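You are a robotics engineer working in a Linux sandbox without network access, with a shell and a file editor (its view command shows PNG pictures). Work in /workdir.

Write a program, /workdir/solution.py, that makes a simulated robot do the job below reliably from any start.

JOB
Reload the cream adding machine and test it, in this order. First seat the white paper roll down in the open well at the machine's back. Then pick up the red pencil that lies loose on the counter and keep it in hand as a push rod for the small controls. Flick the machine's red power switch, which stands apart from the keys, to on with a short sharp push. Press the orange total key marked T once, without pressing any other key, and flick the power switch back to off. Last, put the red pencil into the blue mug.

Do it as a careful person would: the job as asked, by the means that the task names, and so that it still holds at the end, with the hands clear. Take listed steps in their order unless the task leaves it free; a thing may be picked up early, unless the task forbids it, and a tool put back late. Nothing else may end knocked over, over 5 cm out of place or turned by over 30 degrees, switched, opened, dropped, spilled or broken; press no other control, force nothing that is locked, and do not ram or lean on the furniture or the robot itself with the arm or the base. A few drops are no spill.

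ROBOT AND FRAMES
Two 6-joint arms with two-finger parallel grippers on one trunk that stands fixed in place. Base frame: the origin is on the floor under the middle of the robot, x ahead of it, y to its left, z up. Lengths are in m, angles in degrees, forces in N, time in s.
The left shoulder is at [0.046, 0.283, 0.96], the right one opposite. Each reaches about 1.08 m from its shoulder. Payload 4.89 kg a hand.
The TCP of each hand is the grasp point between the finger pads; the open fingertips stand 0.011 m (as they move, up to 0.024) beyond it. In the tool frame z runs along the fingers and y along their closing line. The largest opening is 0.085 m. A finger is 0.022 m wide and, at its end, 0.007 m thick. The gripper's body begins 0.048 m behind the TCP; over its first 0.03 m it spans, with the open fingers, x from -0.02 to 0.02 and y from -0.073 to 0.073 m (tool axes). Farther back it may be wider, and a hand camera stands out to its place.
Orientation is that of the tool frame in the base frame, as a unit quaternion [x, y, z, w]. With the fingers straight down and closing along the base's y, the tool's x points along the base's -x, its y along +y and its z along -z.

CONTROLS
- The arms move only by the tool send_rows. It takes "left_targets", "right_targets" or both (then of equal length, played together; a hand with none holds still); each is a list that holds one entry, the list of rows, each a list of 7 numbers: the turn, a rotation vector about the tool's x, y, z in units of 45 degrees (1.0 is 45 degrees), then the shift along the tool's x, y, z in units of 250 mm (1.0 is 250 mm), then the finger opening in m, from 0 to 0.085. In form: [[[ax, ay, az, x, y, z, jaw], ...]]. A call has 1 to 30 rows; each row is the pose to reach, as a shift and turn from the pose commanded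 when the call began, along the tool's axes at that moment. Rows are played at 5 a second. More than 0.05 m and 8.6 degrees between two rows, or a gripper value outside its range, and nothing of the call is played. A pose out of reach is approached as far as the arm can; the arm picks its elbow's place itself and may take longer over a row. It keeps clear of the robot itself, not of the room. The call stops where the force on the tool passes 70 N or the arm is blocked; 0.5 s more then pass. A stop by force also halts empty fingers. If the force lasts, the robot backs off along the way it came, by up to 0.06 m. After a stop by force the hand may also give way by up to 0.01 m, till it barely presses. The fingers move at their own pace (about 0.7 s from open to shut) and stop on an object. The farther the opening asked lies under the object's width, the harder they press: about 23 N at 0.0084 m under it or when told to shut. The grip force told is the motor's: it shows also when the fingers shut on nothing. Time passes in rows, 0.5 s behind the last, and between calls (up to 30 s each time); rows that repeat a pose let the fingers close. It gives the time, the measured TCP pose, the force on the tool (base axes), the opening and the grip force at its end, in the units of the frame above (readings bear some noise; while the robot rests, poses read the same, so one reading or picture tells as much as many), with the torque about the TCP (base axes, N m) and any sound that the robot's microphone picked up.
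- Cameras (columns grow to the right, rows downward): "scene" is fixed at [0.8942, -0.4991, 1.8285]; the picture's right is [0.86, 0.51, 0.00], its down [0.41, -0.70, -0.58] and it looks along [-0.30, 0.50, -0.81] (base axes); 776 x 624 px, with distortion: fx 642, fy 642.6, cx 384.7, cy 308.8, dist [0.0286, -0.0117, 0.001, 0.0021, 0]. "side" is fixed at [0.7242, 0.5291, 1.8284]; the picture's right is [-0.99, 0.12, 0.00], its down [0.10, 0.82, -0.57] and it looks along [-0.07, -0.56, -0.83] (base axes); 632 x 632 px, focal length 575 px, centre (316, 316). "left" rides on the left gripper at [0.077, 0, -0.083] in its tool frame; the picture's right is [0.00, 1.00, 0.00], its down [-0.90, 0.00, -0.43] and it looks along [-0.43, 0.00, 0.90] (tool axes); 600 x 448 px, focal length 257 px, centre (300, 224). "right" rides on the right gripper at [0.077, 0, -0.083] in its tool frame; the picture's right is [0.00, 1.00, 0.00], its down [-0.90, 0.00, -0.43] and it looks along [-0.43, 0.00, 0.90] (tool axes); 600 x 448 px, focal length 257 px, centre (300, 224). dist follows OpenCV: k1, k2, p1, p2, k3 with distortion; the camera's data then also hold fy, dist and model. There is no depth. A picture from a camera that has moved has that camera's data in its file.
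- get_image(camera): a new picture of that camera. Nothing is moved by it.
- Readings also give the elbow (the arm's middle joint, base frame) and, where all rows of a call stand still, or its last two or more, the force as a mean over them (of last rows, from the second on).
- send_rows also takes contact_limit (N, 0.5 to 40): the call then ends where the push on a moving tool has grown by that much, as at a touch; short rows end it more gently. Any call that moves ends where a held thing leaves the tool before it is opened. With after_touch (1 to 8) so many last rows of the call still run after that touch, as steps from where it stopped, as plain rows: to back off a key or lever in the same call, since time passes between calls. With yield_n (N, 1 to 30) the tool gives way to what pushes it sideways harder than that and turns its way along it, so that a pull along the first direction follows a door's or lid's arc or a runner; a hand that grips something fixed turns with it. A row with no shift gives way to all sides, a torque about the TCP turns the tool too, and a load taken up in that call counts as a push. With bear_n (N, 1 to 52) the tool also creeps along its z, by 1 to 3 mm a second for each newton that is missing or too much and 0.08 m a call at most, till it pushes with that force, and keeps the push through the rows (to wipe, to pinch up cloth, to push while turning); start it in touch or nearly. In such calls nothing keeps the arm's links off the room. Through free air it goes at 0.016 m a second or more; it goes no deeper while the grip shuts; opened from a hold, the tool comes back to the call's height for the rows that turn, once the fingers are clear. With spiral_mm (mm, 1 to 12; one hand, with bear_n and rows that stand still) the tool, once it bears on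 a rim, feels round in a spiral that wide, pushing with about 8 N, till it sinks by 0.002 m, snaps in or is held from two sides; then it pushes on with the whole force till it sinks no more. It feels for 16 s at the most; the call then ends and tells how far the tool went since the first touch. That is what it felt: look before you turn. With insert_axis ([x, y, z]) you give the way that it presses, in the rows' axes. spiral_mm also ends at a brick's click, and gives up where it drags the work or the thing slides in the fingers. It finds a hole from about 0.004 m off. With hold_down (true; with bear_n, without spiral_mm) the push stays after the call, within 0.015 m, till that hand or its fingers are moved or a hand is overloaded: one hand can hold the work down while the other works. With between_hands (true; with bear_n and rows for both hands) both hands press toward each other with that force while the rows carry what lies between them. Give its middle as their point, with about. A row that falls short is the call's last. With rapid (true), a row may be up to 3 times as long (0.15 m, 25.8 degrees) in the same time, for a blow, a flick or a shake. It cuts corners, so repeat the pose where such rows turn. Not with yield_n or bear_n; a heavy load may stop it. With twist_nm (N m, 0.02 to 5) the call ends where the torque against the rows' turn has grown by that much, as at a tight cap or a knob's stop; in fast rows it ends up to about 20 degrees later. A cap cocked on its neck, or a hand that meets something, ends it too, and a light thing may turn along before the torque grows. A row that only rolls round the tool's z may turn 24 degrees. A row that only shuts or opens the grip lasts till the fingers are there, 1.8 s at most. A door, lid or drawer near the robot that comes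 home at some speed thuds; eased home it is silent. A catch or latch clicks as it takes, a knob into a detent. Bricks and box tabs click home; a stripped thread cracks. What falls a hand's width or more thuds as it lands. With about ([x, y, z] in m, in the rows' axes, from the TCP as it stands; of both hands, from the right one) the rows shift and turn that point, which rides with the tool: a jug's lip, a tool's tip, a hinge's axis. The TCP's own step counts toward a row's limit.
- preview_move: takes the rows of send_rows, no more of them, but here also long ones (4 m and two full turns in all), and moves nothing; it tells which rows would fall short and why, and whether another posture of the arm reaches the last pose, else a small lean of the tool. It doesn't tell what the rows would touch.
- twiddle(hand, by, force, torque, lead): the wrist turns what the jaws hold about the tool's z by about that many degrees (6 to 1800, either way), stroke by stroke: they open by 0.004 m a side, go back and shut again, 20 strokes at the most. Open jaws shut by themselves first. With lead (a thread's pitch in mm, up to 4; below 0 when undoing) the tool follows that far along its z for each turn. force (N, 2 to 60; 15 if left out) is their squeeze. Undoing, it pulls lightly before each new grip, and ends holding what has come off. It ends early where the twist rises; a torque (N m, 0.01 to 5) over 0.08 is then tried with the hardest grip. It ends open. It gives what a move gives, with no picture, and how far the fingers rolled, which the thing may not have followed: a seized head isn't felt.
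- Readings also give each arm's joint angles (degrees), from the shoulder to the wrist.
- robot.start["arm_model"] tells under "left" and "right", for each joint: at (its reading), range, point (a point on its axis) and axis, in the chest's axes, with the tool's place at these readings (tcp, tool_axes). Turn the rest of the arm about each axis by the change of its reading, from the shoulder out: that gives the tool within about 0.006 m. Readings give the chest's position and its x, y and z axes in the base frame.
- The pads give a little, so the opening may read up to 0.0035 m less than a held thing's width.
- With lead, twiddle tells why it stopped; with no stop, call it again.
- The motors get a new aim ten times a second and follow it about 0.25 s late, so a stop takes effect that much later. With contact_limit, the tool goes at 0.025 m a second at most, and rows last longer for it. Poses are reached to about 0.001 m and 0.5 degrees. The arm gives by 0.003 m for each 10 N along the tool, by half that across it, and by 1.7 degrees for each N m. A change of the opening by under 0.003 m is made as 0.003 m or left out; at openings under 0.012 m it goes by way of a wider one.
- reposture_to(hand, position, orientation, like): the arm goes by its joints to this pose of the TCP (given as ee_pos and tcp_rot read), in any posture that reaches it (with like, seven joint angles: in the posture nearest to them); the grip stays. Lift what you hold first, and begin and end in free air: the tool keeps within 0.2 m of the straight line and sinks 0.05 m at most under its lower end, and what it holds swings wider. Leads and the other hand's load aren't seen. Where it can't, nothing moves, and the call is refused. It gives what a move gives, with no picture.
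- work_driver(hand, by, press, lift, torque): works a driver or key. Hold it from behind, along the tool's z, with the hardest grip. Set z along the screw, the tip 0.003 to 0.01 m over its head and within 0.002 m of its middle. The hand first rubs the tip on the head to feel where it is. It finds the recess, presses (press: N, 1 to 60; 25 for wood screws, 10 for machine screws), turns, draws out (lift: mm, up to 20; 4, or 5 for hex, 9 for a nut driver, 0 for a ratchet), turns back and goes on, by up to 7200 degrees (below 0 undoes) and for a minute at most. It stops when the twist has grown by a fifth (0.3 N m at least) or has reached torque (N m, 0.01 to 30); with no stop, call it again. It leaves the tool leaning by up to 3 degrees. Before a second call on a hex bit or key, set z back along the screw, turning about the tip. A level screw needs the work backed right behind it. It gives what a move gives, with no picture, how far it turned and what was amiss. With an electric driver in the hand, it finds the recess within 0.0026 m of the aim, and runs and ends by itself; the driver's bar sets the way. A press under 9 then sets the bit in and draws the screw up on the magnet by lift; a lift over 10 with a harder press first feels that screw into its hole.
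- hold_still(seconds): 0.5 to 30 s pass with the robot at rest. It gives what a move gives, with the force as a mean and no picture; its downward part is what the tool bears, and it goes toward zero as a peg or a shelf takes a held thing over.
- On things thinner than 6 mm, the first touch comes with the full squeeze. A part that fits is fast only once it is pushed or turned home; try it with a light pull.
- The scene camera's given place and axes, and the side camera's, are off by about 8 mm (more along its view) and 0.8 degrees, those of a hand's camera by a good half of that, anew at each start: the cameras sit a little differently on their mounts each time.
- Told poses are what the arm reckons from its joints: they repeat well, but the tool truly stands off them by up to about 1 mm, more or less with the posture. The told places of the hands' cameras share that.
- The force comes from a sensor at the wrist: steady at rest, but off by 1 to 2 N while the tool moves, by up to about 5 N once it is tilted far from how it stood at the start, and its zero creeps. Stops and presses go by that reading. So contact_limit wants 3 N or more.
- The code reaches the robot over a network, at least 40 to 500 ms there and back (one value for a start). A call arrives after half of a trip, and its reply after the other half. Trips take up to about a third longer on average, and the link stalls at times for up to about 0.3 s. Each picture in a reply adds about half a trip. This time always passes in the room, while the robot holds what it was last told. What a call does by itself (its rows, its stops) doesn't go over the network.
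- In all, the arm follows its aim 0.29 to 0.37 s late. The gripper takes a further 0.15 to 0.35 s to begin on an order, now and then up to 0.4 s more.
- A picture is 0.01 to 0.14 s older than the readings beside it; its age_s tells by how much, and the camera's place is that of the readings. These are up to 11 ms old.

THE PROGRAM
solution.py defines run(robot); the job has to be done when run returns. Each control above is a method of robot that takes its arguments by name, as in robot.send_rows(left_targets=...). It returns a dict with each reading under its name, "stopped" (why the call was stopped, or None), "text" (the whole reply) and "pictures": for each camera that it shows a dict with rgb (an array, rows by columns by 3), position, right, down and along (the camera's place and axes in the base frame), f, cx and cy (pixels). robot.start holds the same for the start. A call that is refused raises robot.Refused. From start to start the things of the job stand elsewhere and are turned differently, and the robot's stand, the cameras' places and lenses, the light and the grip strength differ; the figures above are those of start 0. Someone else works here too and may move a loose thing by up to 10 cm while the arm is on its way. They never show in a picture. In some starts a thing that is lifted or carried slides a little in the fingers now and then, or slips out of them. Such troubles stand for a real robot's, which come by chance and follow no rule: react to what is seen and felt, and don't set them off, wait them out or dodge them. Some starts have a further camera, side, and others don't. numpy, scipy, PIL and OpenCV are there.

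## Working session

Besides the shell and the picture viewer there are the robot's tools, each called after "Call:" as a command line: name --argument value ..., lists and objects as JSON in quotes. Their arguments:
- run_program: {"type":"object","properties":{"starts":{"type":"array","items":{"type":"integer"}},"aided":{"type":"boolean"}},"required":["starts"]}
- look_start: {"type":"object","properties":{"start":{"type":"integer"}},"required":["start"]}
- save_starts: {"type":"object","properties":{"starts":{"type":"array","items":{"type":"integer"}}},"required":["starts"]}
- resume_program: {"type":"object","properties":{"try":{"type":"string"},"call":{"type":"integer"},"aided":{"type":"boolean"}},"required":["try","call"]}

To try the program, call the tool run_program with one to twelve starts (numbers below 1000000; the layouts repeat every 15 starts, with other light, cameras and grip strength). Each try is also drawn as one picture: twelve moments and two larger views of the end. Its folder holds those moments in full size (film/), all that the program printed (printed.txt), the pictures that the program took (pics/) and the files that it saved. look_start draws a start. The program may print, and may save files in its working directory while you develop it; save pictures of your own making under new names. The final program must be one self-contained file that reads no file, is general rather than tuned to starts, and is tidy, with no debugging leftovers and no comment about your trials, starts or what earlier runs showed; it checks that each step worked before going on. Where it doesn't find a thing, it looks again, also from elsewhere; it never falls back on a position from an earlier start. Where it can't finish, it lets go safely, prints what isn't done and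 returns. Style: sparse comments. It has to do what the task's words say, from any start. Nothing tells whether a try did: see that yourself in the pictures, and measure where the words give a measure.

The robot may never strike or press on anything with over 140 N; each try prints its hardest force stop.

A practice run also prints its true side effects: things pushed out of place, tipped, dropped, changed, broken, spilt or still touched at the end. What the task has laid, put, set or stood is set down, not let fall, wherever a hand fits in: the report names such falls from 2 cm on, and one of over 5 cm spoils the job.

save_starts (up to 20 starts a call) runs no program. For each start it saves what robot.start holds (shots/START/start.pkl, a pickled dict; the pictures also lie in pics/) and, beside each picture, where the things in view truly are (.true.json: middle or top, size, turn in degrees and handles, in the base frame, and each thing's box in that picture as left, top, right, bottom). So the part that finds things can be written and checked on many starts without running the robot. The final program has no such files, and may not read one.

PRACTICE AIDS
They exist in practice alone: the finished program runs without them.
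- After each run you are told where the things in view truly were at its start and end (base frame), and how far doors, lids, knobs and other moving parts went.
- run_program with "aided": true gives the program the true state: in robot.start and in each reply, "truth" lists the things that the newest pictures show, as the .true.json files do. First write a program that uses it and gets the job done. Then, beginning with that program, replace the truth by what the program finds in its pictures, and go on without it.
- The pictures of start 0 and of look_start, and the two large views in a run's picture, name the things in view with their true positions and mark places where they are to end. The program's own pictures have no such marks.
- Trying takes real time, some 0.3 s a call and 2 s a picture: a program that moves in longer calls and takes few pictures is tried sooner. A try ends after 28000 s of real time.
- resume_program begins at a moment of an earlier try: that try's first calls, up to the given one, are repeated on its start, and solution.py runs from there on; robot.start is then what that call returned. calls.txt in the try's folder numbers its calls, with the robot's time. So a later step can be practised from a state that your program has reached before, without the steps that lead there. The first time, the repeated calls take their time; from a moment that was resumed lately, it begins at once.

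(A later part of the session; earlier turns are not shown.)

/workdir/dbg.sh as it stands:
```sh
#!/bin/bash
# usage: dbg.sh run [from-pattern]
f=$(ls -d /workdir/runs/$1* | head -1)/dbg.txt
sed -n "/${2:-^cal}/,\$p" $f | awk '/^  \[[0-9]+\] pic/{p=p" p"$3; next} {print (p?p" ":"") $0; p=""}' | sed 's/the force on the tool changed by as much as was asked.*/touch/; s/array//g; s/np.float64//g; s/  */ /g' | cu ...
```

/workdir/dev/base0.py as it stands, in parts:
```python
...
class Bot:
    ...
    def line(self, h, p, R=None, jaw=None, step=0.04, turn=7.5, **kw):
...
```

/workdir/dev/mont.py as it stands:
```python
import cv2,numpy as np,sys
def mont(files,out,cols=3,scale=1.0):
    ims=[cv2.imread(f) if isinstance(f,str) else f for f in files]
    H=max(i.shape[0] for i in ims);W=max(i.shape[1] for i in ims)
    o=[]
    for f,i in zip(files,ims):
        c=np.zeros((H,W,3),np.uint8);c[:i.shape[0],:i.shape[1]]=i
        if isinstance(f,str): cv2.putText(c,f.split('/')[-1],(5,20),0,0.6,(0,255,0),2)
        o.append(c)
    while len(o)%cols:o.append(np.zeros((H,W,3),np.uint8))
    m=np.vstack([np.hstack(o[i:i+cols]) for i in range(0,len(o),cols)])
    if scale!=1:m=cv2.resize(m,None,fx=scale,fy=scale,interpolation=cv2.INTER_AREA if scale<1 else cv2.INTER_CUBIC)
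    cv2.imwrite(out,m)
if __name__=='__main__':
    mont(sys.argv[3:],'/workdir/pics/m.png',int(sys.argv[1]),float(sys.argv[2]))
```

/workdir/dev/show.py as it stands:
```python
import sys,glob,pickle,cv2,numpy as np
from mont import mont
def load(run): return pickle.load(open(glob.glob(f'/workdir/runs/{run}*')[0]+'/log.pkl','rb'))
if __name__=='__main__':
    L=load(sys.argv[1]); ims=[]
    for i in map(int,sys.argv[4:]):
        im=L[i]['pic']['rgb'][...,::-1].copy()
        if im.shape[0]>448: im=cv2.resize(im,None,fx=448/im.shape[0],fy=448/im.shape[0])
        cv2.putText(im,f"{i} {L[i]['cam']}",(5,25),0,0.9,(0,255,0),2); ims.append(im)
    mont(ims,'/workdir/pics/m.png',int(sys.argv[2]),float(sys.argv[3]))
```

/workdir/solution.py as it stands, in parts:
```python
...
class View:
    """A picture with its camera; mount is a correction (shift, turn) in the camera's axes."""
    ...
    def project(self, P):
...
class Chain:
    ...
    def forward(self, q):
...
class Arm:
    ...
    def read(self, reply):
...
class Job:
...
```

Call:
run_program --starts '[5,2,3,7,12,14]'

```text
start 5: the program ran to its end; ended at 282 s after 156 calls; force stops 0; side effects: none; picture: runs/012_start5/film.png
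truly, at the start (base frame, m): paper roll middle [0.693, 0.323, 0.909], turned 158.0 degrees; adding machine roll well top [0.958, 0.12, 0.896], turned -90.0 degrees; pencil middle [0.625, 0.039, 0.883], turned -98.0 degrees; adding machine switch middle [0.82, 0.064, 0.921], slid to 0.0 (shut 0.0, open 0.012); adding machine total key middle [0.742, 0.096, 0.917], slid to -0.0 (shut 0.0, open 0.003); mug middle [0.648, -0.162, 0.927], turned 0.0 degrees; blank card middle [0.685, 0.32, 0.88], turned -90.0 degrees; adding machine zero key middle [0.742, 0.154, 0.917], slid to -0.0 (shut 0.0, open 0.003); adding machine one key middle [0.768, 0.18, 0.917], slid to -0.0 (shut 0.0, open 0.003); adding machine two key middle [0.768, 0.154, 0.917], slid to -0.0 (shut 0.0, open 0.003); adding machine three key middle [0.768, 0.128, 0.917], slid to -0.0 (shut 0.0, open 0.003); adding machine four key middle [0.794, 0.18, 0.917], slid to -0.0 (shut 0.0, open 0.003)
truly, at the end (base frame, m): paper roll middle [0.957, 0.12, 0.924], turned 150.0 degrees; adding machine roll well top [0.958, 0.12, 0.896], turned -90.0 degrees; pencil middle [0.647, -0.152, 0.96], turned -149.0 degrees; adding machine switch middle [0.82, 0.064, 0.921], slid to 0.0 (shut 0.0, open 0.012); adding machine total key middle [0.742, 0.096, 0.917], slid to -0.0 (shut 0.0, open 0.003); mug middle [0.648, -0.163, 0.927], turned 0.0 degrees; blank card middle [0.685, 0.32, 0.88], turned -90.0 degrees; luggage tag pouch middle [0.68, -0.41, 0.88], turned -90.0 degrees; typewriter zero key middle [0.792, 0.53, 0.952], slid to -0.0 (shut 0.0, open 0.005); typewriter i key middle [0.767, 0.569, 0.939], slid to -0.0 (shut 0.0, open 0.005); typewriter nine key middle [0.792, 0.554, 0.952], slid to -0.0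 (shut 0.0, open 0.005); typewriter h key middle [0.742, 0.608, 0.926], slid to -0.0 (shut 0.0, open 0.005); typewriter u key middle [0.767, 0.593, 0.939], slid to -0.0 (shut 0.0, open 0.005); typewriter eight key middle [0.792, 0.577, 0.952], slid to -0.0 (shut 0.0, open 0.005)
truly, parts that move: adding machine switch slides from 0 (shut) to 12 (open) mm: 0 at the start, 0 to 12 on the way, 0 at the end; adding machine total key slides from 0 (shut) to 3 (open) mm: -0 at the start, -0 to 3 on the way, -0 at the end; adding machine zero key slides from 0 (shut) to 3 (open) mm: -0 at the start, -0 to -0 on the way, -0 at the end; adding machine one key slides from 0 (shut) to 3 (open) mm: -0 at the start, -0 to -0 on the way, -0 at the end; adding machine two key slides from 0 (shut) to 3 (open) mm: -0 at the start, -0 to -0 on the way, -0 at the end; adding machine three key slides from 0 (shut) to 3 (open) mm: -0 at the start, -0 to -0 on the way, -0 at the end; adding machine four key slides from 0 (shut) to 3 (open) mm: -0 at the start, -0 to -0 on the way, -0 at the end; adding machine six key slides from 0 (shut) to 3 (open) mm: -0 at the start, -0 to -0 on the way, -0 at the end
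The job is done.

start 2: the program ran to its end; ended at 269 s after 161 calls; force stops 0; side effects: none; picture: runs/012_start2/film.png
truly, at the start (base frame, m): paper roll middle [0.736, 0.337, 0.909], turned -52.0 degrees; adding machine roll well top [1.008, 0.12, 0.896], turned -90.0 degrees; pencil middle [0.689, -0.005, 0.883], turned 79.0 degrees; adding machine switch middle [0.87, 0.064, 0.921], slid to 0.0 (shut 0.0, open 0.012); adding machine total key middle [0.792, 0.096, 0.917], slid to -0.0 (shut 0.0, open 0.003); mug middle [0.693, -0.222, 0.927], turned -85.0 degrees
truly, at the end (base frame, m): paper roll middle [1.007, 0.119, 0.924], turned -62.0 degrees; adding machine roll well top [1.008, 0.12, 0.896], turned -90.0 degrees; pencil middle [0.711, -0.197, 0.961], turned -145.0 degrees; adding machine switch middle [0.87, 0.064, 0.921], slid to 0.0 (shut 0.0, open 0.012); adding machine total key middle [0.792, 0.096, 0.917], slid to -0.0 (shut 0.0, open 0.003); mug middle [0.693, -0.222, 0.927], turned -85.0 degrees; luggage tag pouch middle [0.73, -0.41, 0.88], turned -90.0 degrees
truly, parts that move: adding machine switch slides from 0 (shut) to 12 (open) mm: 0 at the start, 0 to 12 on the way, 0 at the end; adding machine total key slides from 0 (shut) to 3 (open) mm: -0 at the start, -0 to 2.9 on the way, -0 at the end; adding machine three key slides from 0 (shut) to 3 (open) mm: -0 at the start, -0 to -0 on the way, -0 at the end; adding machine two key slides from 0 (shut) to 3 (open) mm: -0 at the start, -0 to -0 on the way, -0 at the end; adding machine six key slides from 0 (shut) to 3 (open) mm: -0 at the start, -0 to -0 on the way, -0 at the end; adding machine zero key slides from 0 (shut) to 3 (open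) mm: -0 at the start, -0 to -0 on the way, -0 at the end; adding machine five key slides from 0 (shut) to 3 (open) mm: -0 at the start, -0 to -0 on the way, -0 at the end; adding machine plus key slides from 0 (shut) to 3 (open) mm: -0 at the start, -0 to -0 on the way, -0 at the end
The job is done.

start 3: the program ran to its end; ended at 240 s after 150 calls; force stops 0; side effects: none; picture: runs/012_start3/film.png
truly, at the start (base frame, m): paper roll middle [0.75, 0.35, 0.909], turned 0.0 degrees; adding machine roll well top [1.008, 0.12, 0.896], turned -90.0 degrees; pencil middle [0.78, -0.053, 0.883], turned 3.0 degrees; adding machine switch middle [0.87, 0.064, 0.921], slid to 0.0 (shut 0.0, open 0.012); adding machine total key middle [0.792, 0.096, 0.917], slid to -0.0 (shut 0.0, open 0.003); mug middle [0.7, -0.214, 0.927], turned 84.0 degrees; blank card middle [0.735, 0.32, 0.88], turned -90.0 degrees; adding machine zero key middle [0.792, 0.154, 0.917], slid to -0.0 (shut 0.0, open 0.003); adding machine one key middle [0.818, 0.18, 0.917], slid to -0.0 (shut 0.0, open 0.003); adding machine two key middle [0.818, 0.154, 0.917], slid to -0.0 (shut 0.0, open 0.003); adding machine three key middle [0.818, 0.128, 0.917], slid to -0.0 (shut 0.0, open 0.003); adding machine plus key middle [0.818, 0.096, 0.917], slid to -0.0 (shut 0.0, open 0.003); adding machine four key middle [0.844, 0.18, 0.917], slid to -0.0 (shut 0.0, open 0.003); adding machine five key middle [0.844, 0.154, 0.917], slid to -0.0 (shut 0.0, open 0.003); adding machine six key middle [0.844, 0.128, 0.917], slid to -0.0 (shut 0.0, open 0.003); adding machine minus key middle [0.844, 0.096, 0.917], slid to -0.0 (shut 0.0, open 0.003)
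truly, at the end (base frame, m): paper roll middle [1.006, 0.12, 0.924], turned -9.0 degrees; adding machine roll well top [1.008, 0.12, 0.896], turned -90.0 degrees; pencil middle [0.714, -0.22, 0.96], turned -144.0 degrees; adding machine switch middle [0.87, 0.064, 0.921], slid to 0.0 (shut 0.0, open 0.012); adding machine total key middle [0.792, 0.096, 0.917], slid to -0.0 (shut 0.0, open 0.003); mug middle [0.7, -0.214, 0.927], turned 84.0 degrees; blank card middle [0.735, 0.32, 0.88], turned -90.0 degrees; typewriter l key middle [0.792, 0.538, 0.926], slid to -0.0 (shut 0.0, open 0.005); typewriter space bar middle [0.736, 0.63, 0.905], slid to -0.0 (shut 0.0, open 0.005); typewriter i key middle [0.817, 0.569, 0.939], slid to -0.0 (shut 0.0, open 0.005)
truly, parts that move: adding machine switch slides from 0 (shut) to 12 (open) mm: 0 at the start, 0 to 12 on the way, 0 at the end; adding machine total key slides from 0 (shut) to 3 (open) mm: -0 at the start, -0 to 2.4 on the way, -0 at the end; adding machine zero key slides from 0 (shut) to 3 (open) mm: -0 at the start, -0 to -0 on the way, -0 at the end; adding machine one key slides from 0 (shut) to 3 (open) mm: -0 at the start, -0 to -0 on the way, -0 at the end; adding machine two key slides from 0 (shut) to 3 (open) mm: -0 at the start, -0 to -0 on the way, -0 at the end; adding machine three key slides from 0 (shut) to 3 (open) mm: -0 at the start, -0 to -0 on the way, -0 at the end; adding machine plus key slides from 0 (shut) to 3 (open) mm: -0 at the start, -0 to -0 on the way, -0 at the end; adding machine four key slides from 0 (shut) to 3 (open) mm: -0 at the start, -0 to -0 on the way, -0 at the end
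The job is done.

start 7: the program ran to its end; ended at 68 s after 35 calls; force stops 0; side effects: none; picture: runs/012_start7/film.png
truly, at the start (base frame, m): paper roll middle [0.7, 0.35, 0.909], turned 0.0 degrees; adding machine roll well top [0.958, 0.12, 0.896], turned -90.0 degrees; pencil middle [0.637, -0.013, 0.883], turned -114.0 degrees; adding machine switch middle [0.82, 0.064, 0.921], slid to 0.0 (shut 0.0, open 0.012); adding machine total key middle [0.742, 0.096, 0.917], slid to -0.0 (shut 0.0, open 0.003); mug middle [0.646, -0.248, 0.927], turned -84.0 degrees; blank card middle [0.685, 0.32, 0.88], turned -90.0 degrees; adding machine zero key middle [0.742, 0.154, 0.917], slid to -0.0 (shut 0.0, open 0.003); adding machine one key middle [0.768, 0.18, 0.917], slid to -0.0 (shut 0.0, open 0.003); adding machine two key middle [0.768, 0.154, 0.917], slid to -0.0 (shut 0.0, open 0.003); adding machine four key middle [0.794, 0.18, 0.917], slid to -0.0 (shut 0.0, open 0.003); adding machine three key middle [0.768, 0.128, 0.917], slid to -0.0 (shut 0.0, open 0.003); blank card middle [0.775, 0.32, 0.88], turned -90.0 degrees; adding machine five key middle [0.794, 0.154, 0.917], slid to -0.0 (shut 0.0, open 0.003); adding machine plus key middle [0.768, 0.096, 0.917], slid to -0.0 (shut 0.0, open 0.003); adding machine six key middle [0.794, 0.128, 0.917], slid to -0.0 (shut 0.0, open 0.003)
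truly, at the end (base frame, m): paper roll middle [0.7, 0.35, 0.909], turned 0.0 degrees; adding machine roll well top [0.958, 0.12, 0.896], turned -90.0 degrees; pencil middle [0.637, -0.013, 0.883], turned -114.0 degrees; adding machine switch middle [0.82, 0.064, 0.921], slid to 0.0 (shut 0.0, open 0.012); adding machine total key middle [0.742, 0.096, 0.917], slid to -0.0 (shut 0.0, open 0.003); mug middle [0.646, -0.248, 0.927], turned -84.0 degrees; luggage tag pouch middle [0.68, -0.41, 0.88], turned -90.0 degrees; blank card middle [0.685, 0.32, 0.88], turned -90.0 degrees; typewriter l key middle [0.742, 0.538, 0.926], slid to -0.0 (shut 0.0, open 0.005); typewriter p key middle [0.767, 0.522, 0.939], slid to -0.0 (shut 0.0, open 0.005); typewriter k key middle [0.742, 0.561, 0.926], slid to -0.0 (shut 0.0, open 0.005); typewriter m key middle [0.717, 0.577, 0.913], slid to -0.0 (shut 0.0, open 0.005); typewriter o key middle [0.767, 0.546, 0.939], slid to -0.0 (shut 0.0, open 0.005); recipe card middle [0.665, -0.59, 0.88], turned -90.0 degrees; typewriter zero key middle [0.792, 0.53, 0.952], slid to -0.0 (shut 0.0, open 0.005); typewriter j key middle [0.742, 0.585, 0.926], slid to -0.0 (shut 0.0, open 0.005)
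truly, parts that move: adding machine switch slides from 0 (shut) to 12 (open) mm: 0 at the start, 0 to 0 on the way, 0 at the end; adding machine total key slides from 0 (shut) to 3 (open) mm: -0 at the start, -0 to -0 on the way, -0 at the end; adding machine zero key slides from 0 (shut) to 3 (open) mm: -0 at the start, -0 to -0 on the way, -0 at the end; adding machine one key slides from 0 (shut) to 3 (open) mm: -0 at the start, -0 to -0 on the way, -0 at the end; adding machine two key slides from 0 (shut) to 3 (open) mm: -0 at the start, -0 to -0 on the way, -0 at the end; adding machine four key slides from 0 (shut) to 3 (open) mm: -0 at the start, -0 to -0 on the way, -0 at the end; adding machine three key slides from 0 (shut) to 3 (open) mm: -0 at the start, -0 to -0 on the way, -0 at the end; adding machine five key slides from 0 (shut) to 3 (open) mm: -0 at the start, -0 to -0 on the way, -0 at the end
Stopped: the views of the keypad don't agree. Not done: find the adding machine, seat the roll, switch on, press the total key, switch off, put the pencil into the mug.

start 12: the program ran to its end; ended at 267 s after 164 calls; force stops 0; side effects: none; picture: runs/012_start12/film.png
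truly, at the start (base frame, m): paper roll middle [0.747, 0.335, 0.909], turned 12.0 degrees; adding machine roll well top [1.008, 0.12, 0.896], turned -90.0 degrees; pencil middle [0.842, -0.067, 0.883], turned 6.0 degrees; adding machine switch middle [0.87, 0.064, 0.921], slid to 0.0 (shut 0.0, open 0.012); adding machine total key middle [0.792, 0.096, 0.917], slid to -0.0 (shut 0.0, open 0.003); mug middle [0.698, -0.162, 0.927], turned 0.0 degrees; blank card middle [0.735, 0.32, 0.88], turned -90.0 degrees; adding machine zero key middle [0.792, 0.154, 0.917], slid to -0.0 (shut 0.0, open 0.003); adding machine one key middle [0.818, 0.18, 0.917], slid to -0.0 (shut 0.0, open 0.003)
truly, at the end (base frame, m): paper roll middle [1.007, 0.12, 0.924], turned 6.0 degrees; adding machine roll well top [1.008, 0.12, 0.896], turned -90.0 degrees; pencil middle [0.715, -0.19, 0.961], turned -142.0 degrees; adding machine switch middle [0.87, 0.064, 0.921], slid to 0.0 (shut 0.0, open 0.012); adding machine total key middle [0.792, 0.096, 0.917], slid to -0.0 (shut 0.0, open 0.003); mug middle [0.715, -0.195, 0.927], turned 16.0 degrees; luggage tag pouch middle [0.73, -0.41, 0.88], turned -90.0 degrees; blank card middle [0.735, 0.32, 0.88], turned -90.0 degrees; recipe card middle [0.715, -0.59, 0.88], turned -90.0 degrees; typewriter l key middle [0.792, 0.538, 0.926], slid to -0.0 (shut 0.0, open 0.005); typewriter m key middle [0.767, 0.577, 0.913], slid to -0.0 (shut 0.0, open 0.005)
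truly, parts that move: adding machine switch slides from 0 (shut) to 12 (open) mm: 0 at the start, 0 to 12 on the way, 0 at the end; adding machine total key slides from 0 (shut) to 3 (open) mm: -0 at the start, -0 to 3 on the way, -0 at the end; adding machine zero key slides from 0 (shut) to 3 (open) mm: -0 at the start, -0 to -0 on the way, -0 at the end; adding machine one key slides from 0 (shut) to 3 (open) mm: -0 at the start, -0 to -0 on the way, -0 at the end; adding machine three key slides from 0 (shut) to 3 (open) mm: -0 at the start, -0 to -0 on the way, -0 at the end; adding machine six key slides from 0 (shut) to 3 (open) mm: -0 at the start, -0 to -0 on the way, -0 at the end; adding machine two key slides from 0 (shut) to 3 (open) mm: -0 at the start, -0 to -0 on the way, -0 at the end; adding machine five key slides from 0 (shut) to 3 (open) mm: -0 at the start, -0 to -0 on the way, -0 at the end
The job is done.

start 14: the program ran to its end; ended at 254 s after 153 calls; force stops 0; side effects: none; picture: runs/012_start14/film.png
truly, at the start (base frame, m): paper roll middle [0.738, 0.359, 0.909], turned -9.0 degrees; adding machine roll well top [1.008, 0.12, 0.896], turned -90.0 degrees; pencil middle [0.877, -0.052, 0.883], turned -174.0 degrees; adding machine switch middle [0.87, 0.064, 0.921], slid to 0.0 (shut 0.0, open 0.012); adding machine total key middle [0.792, 0.096, 0.917], slid to -0.0 (shut 0.0, open 0.003); mug middle [0.705, -0.26, 0.927], turned 133.0 degrees
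truly, at the end (base frame, m): paper roll middle [1.008, 0.121, 0.924], turned -17.0 degrees; adding machine roll well top [1.008, 0.12, 0.896], turned -90.0 degrees; pencil middle [0.737, -0.264, 0.961], turned 36.0 degrees; adding machine switch middle [0.87, 0.064, 0.921], slid to 0.0 (shut 0.0, open 0.012); adding machine total key middle [0.792, 0.096, 0.917], slid to -0.0 (shut 0.0, open 0.003); mug middle [0.705, -0.26, 0.927], turned 133.0 degrees; luggage tag pouch middle [0.73, -0.41, 0.88], turned -90.0 degrees
truly, parts that move: adding machine switch slides from 0 (shut) to 12 (open) mm: 0 at the start, 0 to 12 on the way, 0 at the end; adding machine total key slides from 0 (shut) to 3 (open) mm: -0 at the start, -0 to 3 on the way, -0 at the end; adding machine three key slides from 0 (shut) to 3 (open) mm: -0 at the start, -0 to -0 on the way, -0 at the end; adding machine two key slides from 0 (shut) to 3 (open) mm: -0 at the start, -0 to -0 on the way, -0 at the end; adding machine six key slides from 0 (shut) to 3 (open) mm: -0 at the start, -0 to -0 on the way, -0 at the end; adding machine five key slides from 0 (shut) to 3 (open) mm: -0 at the start, -0 to -0 on the way, -0 at the end; adding machine zero key slides from 0 (shut) to 3 (open) mm: -0 at the start, -0 to -0 on the way, -0 at the end; adding machine plus key slides from 0 (shut) to 3 (open) mm: -0 at the start, -0 to -0 on the way, -0 at the end
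The job is done.
```

```bash
cd /workdir; grep -v "pic " runs/012_start7/dbg.txt | cut -c1-200; echo ---12; ./dbg.sh 012_start12 "== switch on" | grep -v "follow\|offset"; echo ---3; ./dbg.sh 012_start3 "== press" | grep "key\|held\|click"; for s in 5 2 14; do echo ---$s; ./dbg.sh 012_start$s | grep "^cal\|grasp\|touch T\|touch F\|down\|stow\|in mug\|settle\|None\|time" | grep -v "heard"; done
```

```text
== find the adding machine
pad left 14
pad left 14
pad left 14
pad left 14
pad right 14
pad right 14
pad right 9
pad right 14
cal [ 0.7428  0.0967  0.9175 -0.0058] [ 5.6795 -5.1893 -0.7088 -1.532  -9.456   5.6069] [  1.6528  -2.6838  -9.9395  -7.7534   1.4658 -10.8349] 3.8569
time {'send_rows': 111, 'get_image': 9} cpu 9
---12
== switch on
 p21 p22 p23 p24 pencil [ 0.7703 -0.0756 0.8828 0.915 -0.0602 0.8828] [0.1764 0.1168] 0.1455
grasp 0.0 0 [ 0.8003 -0.0723 0.9028] [ 0. 0. -1.] [(0.0), (0.8)]
 [90 t=168.5] stopped in row 10 (right hand): touch
touch True [0.0784 0.1182 1.1562]
 p28 held [47.091 0. 13.6197] -5.956 0.008
 p30 held [47.0654 0. 13.3765] -6.1248 0.008
 [103 t=187.5] None ['heard: click']
flick 1
 p31 switch 1.1337
== press the total key
 p33 held [46.703 0. 14.537] -5.8062 0.008
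 p35 held [48.1386 0. 14.2051] -6.0172 0.008
key 0 -0.1 1.7
key 0 0.1 0.6
key 0 0.7 -0.1
key 0 1.2 -1.1
 [117 t=202.2] None ['heard: click']
key 1 1.7 -2.2
key 1 2.0 -2.6
== switch off
 p36 switch 1.0936
 p38 held [47.6481 0. 14.3242] -5.8962 0.008
settle [-3.5761 6.4713 17.1814] 1.382
 p40 held [46.5883 0. 12.9553] -5.0919 0.0071
 p42 held [46.1214 0. 13.3785] -4.9103 0.0071
flick 2
 p43 switch 0.3215
 p45 held [45.8946 0. 11.8034] -5.9804 0.0069
 p47 held [46.8521 0. 11.3639] -6.5048 0.0069
 [142 t=225.3] None ['heard: click']
flick 3
 p48 switch 0.0865
== put the pencil into the mug
 p49 p50 p51 mug 0.62 [ 0.6997 -0.2048 0.9736]
 p52 p53 held [46.1533 0. 10.4988] -7.0602 0.0069
mug 0.64 [ 0.7006 -0.2033 0.9736]
 [156 t=251.9] stopped in row 10 (right hand): touch
stow True [ 0.1774 -0.0708 4.6051]
 p54 mug 0.47 [ 0.6976 -0.2039 0.9736]
 p55 in mug 1.0045794
time {'send_rows': 489, 'get_image': 65} cpu 17
---3
== press the total key
 p33 held [47.4992 0. 19.9587] 0.3364 0.008
 p35 held [47.5 0. 20.6953] 0.0369 0.008
key 0 -0.6 2.8
key 0 -0.6 2.1
key 0 0.0 1.0
key 0 0.5 0.5
 [115 t=188.0] None ['heard: click']
key 1 1.5 -0.6
key 1 1.8 -1.1
 p38 held [47.5046 0. 20.3709] 0.221 0.008
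 p40 held [48.0111 0. 19.7008] 0.1437 0.008
 [127 t=199.1] None ['heard: click']
 p45 p46 held [47. 0. 20.0675] -0.0336 0.008
---5
cal [0.7424 0.0968 0.9181 0.0018] [-4.369 0.4144 2.0391 -0.6932 0.6174 2.552 ] [-0.1038 -2.7347 2.1815 -1.9299 12.7635 -4.6347] 0.4488
settle [ 1.9823 -1.3373 -0.9622] 0.4728
down 0 [215.4954 24.0476 -23.2692] [-0.8 0.1 2.4]
grasp 0.0 0 [0.6311 0.082 0.9023] [-0. -0. -1.] [(0.0), (0.8)]
touch True [-0.1721 0.5126 1.0563]
stow True [-0.4935 0.3306 4.1991]
 p50 in mug 0.9594778
time {'send_rows': 495, 'get_image': 58} cpu 15
---2
cal [ 0.7918 0.0955 0.919 -0.0066] [-1.135 2.1332 -6.5593 -3.5423 3.8837 12.4471] [ 2.05 -0.3593 2.4748 -2.4753 1.0837 5.1111] 0.4688
settle [-0.8 -0.5 -2.8] 0.2807
down 0 [215.6951 24.2489 -23.1953] [-2.2 0.8 -1.8]
grasp 0.0 0 [ 0.6811 -0.0477 0.9032] [ 0. 0. -1.] [(0.0), (0.8)]
touch True [-0.1864 0.3125 1.3025]
stow True [-0.1347 0.1553 5.07 ]
 p52 in mug 1.0670409
settle [-2.7 -0.9 -1.2] 0.4725
time {'send_rows': 495, 'get_image': 56} cpu 17
---14
cal [ 0.7912 0.0963 0.9204 -0.0023] [ 0.8387 2.3308 -0.0985 0.0208 3.1908 4.299 ] [-0.0495 5.3532 -0.8816 1.1657 3.3374 1.5127] 0.4028
down 0 [215.6012 23.5373 -23.6432] [0.4 0.5 0.7]
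grasp 1.2 1 [ 0.834 -0.056 0.9046] [ 0. 0. -1.] [(0.0), (1.2)]
touch True [0.1957 0.3811 0.0109]
stow True [0.0789 0.586 0.3175]
 p50 in mug 1.0013716
time {'send_rows': 485, 'get_image': 49} cpu 16
```

```bash
cd /workdir/dev; ls ../runs/012_start12/film; python3 - <<'E'
from show import *
exec(open('../solution.py').read())
L=load('012_start12'); L7=load('012_start7')
class Rb: pass
rb=Rb(); rb.start=pickle.load(open('../shots/12/start.pkl','rb'))
J=Job(rb); a=J.right
for i in (29,34,39,41):
    a.read(L[i]['s']); p,R,pts,axs=a.chain.forward(a.q); print(i,a.p,np.degrees(a.q).round(),a.force); print(np.c_[pts,axs][2:].round(3).tolist())
fs=sorted(glob.glob('../runs/012_start12/film/*'))
ims=[L[i]['pic']['rgb'][...,::-1].copy() for i in (37,39)]+[cv2.resize(cv2.imread(f),(557,448)) for f in fs[8:11]]+[L7[6]['pic']['rgb'][...,::-1].copy()]
mont(ims,'/workdir/pics/m.png',3,1)
E
```

```text
00_0s.png
01_16s.png
02_39s.png
03_66s.png
04_81s.png
05_100s.png
06_122s.png
07_148s.png
08_168s.png
09_210s.png
10_237s.png
11_267s.png
29 [0.8794 0.1065 0.9788] [ 31.  61.  49. 164. 116.  18.] [ 0.3  2.2 -0.8]
[[0.375, -0.222, 1.165, -0.516, 0.856, -0.0], [0.689, -0.032, 1.027, 0.516, -0.856, 0.0], [0.624, 0.077, 1.027, -0.508, -0.306, -0.805], [0.759, 0.107, 1.054, 0.846, -0.003, -0.533]]
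34 [0.7891 0.0953 0.9758] [ 35.  57.  70. 198. 124.  11.] [ 0.6  2.9 -0.5]
[[0.348, -0.208, 1.189, -0.576, 0.817, 0.0], [0.602, -0.029, 0.95, 0.576, -0.817, -0.0], [0.529, 0.075, 0.95, -0.277, -0.195, -0.941], [0.653, 0.095, 1.016, 0.959, 0.001, -0.282]]
39 [0.8783 0.0093 0.9847] [ 25.  53.  66. 175. 111.  14.] [ 0.2  1.8 -1.1]
[[0.363, -0.272, 1.219, -0.419, 0.908, -0.0], [0.674, -0.128, 1.029, 0.419, -0.908, 0.0], [0.621, -0.013, 1.029, -0.509, -0.235, -0.828], [0.757, 0.01, 1.06, 0.852, -0.003, -0.523]]
41 [0.879  0.0102 0.9783] [ 25.  53.  66. 173. 111.  14.] [ 0.7  1.6 -0.4]
[[0.364, -0.272, 1.217, -0.418, 0.909, 0.0], [0.677, -0.129, 1.028, 0.418, -0.909, 0.0], [0.623, -0.013, 1.028, -0.529, -0.243, -0.813], [0.76, 0.011, 1.055, 0.839, -0.002, -0.545]]
```

View /workdir/pics/m.png

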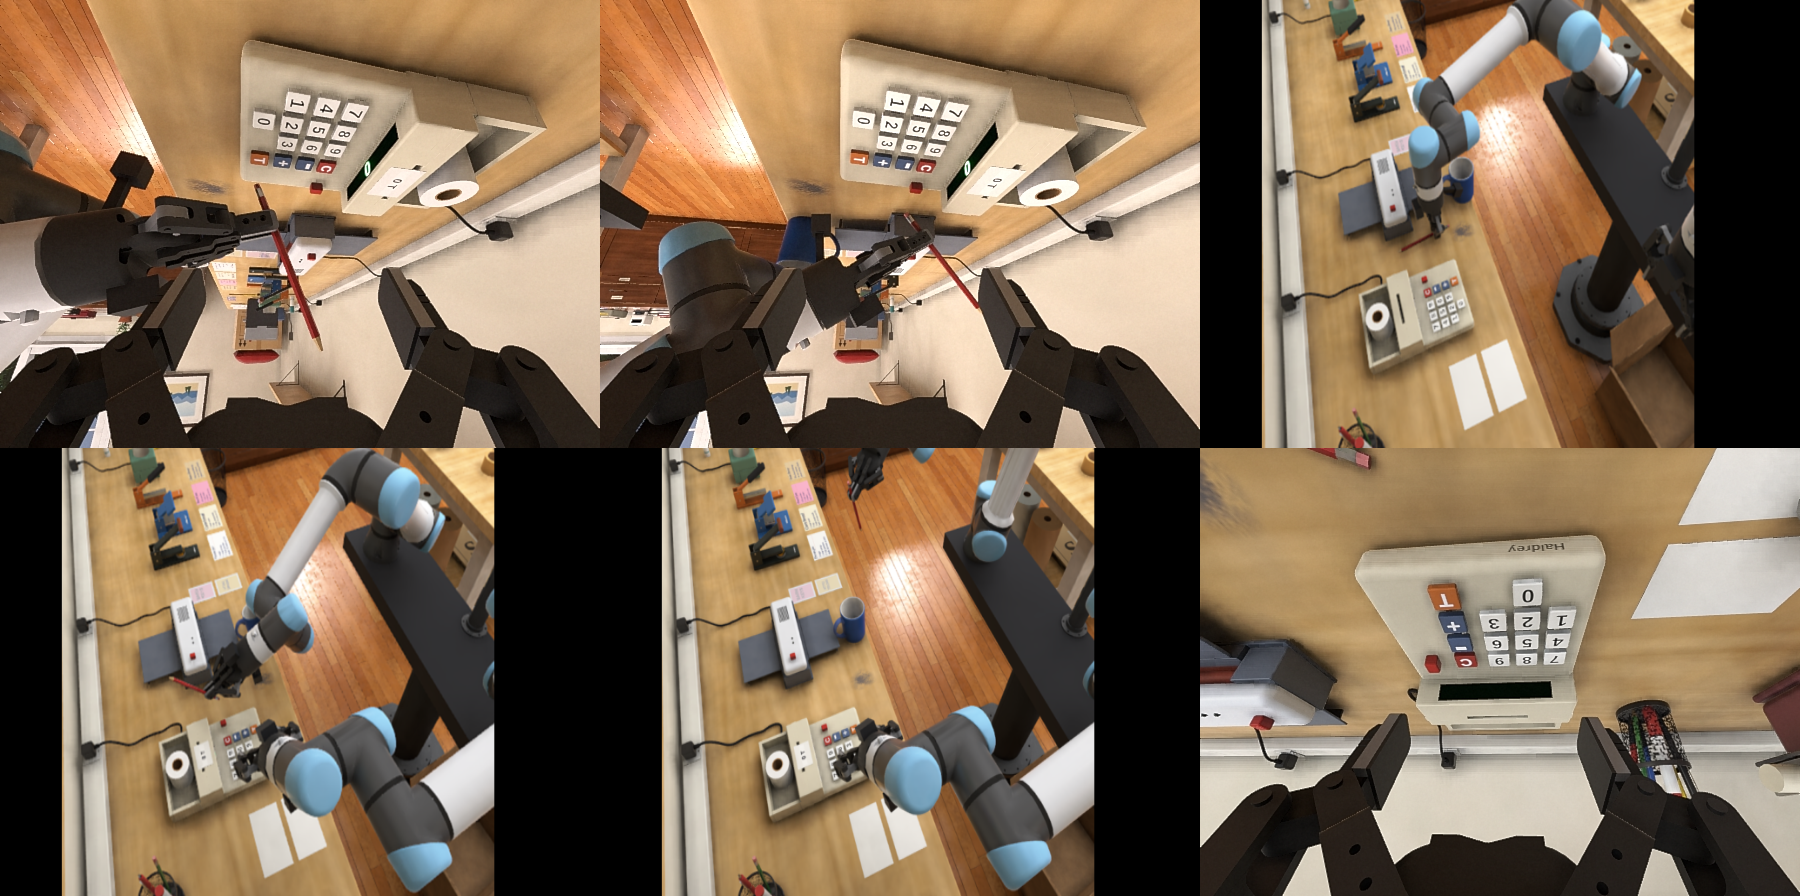

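```bash
cd /workdir/dev; python3 - <<'E'
from show import *
exec(open('../solution.py').read())
ims=[]
for s,cam in ((0,'scene'),(12,'side'),(12,'scene')):
    class Rb: pass
    rb=Rb(); rb.start=pickle.load(open(f'../shots/{s}/start.pkl','rb'))
    J=Job(rb); a=J.right; v=View(rb.start['pictures'][cam]); im=v.pic['rgb'][...,::-1].copy()
    if (s,cam)==(12,'side'):
        a.read(load('012_start12')[41]['s']); f=cv2.imread('../runs/012_start12/film/09_210s.png'); print(f.shape,im.shape)
        o=(f.shape[1]-f.shape[0])//2; im=cv2.resize(f[:,o:o+f.shape[0]],im.shape[1::-1])
    p,R,pts,axs=a.chain.forward(a.q)
    im=cv2.resize(im,None,fx=2,fy=2,interpolation=cv2.INTER_CUBIC)
    P=lambda x:tuple(int(2*u) for u in v.project(x))
    for k in (2,3,4,5):
        cv2.line(im,P(pts[k]-0.1*axs[k]),P(pts[k]+0.1*axs[k]),(0,255,0),1)
        for t in (-0.1,-0.05,0,0.05,0.1): cv2.circle(im,P(pts[k]+t*axs[k]),4,(0,0,255) if t==0 else (0,255,255),-1)
    r=0.06*v.K[0,0]*2/((pts[3]-v.c)@v.R[:,2]); cv2.circle(im,P(pts[3]),int(r),(255,0,255),1)
    c=np.array(P(pts[3])); x0,y0=np.clip(c-300,0,None); ims.append(im[y0:y0+600,x0:x0+600])
mont(ims,'/workdir/pics/m.png',3,1)
E
```

```text
(400, 640, 3) (632, 632, 3)
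```

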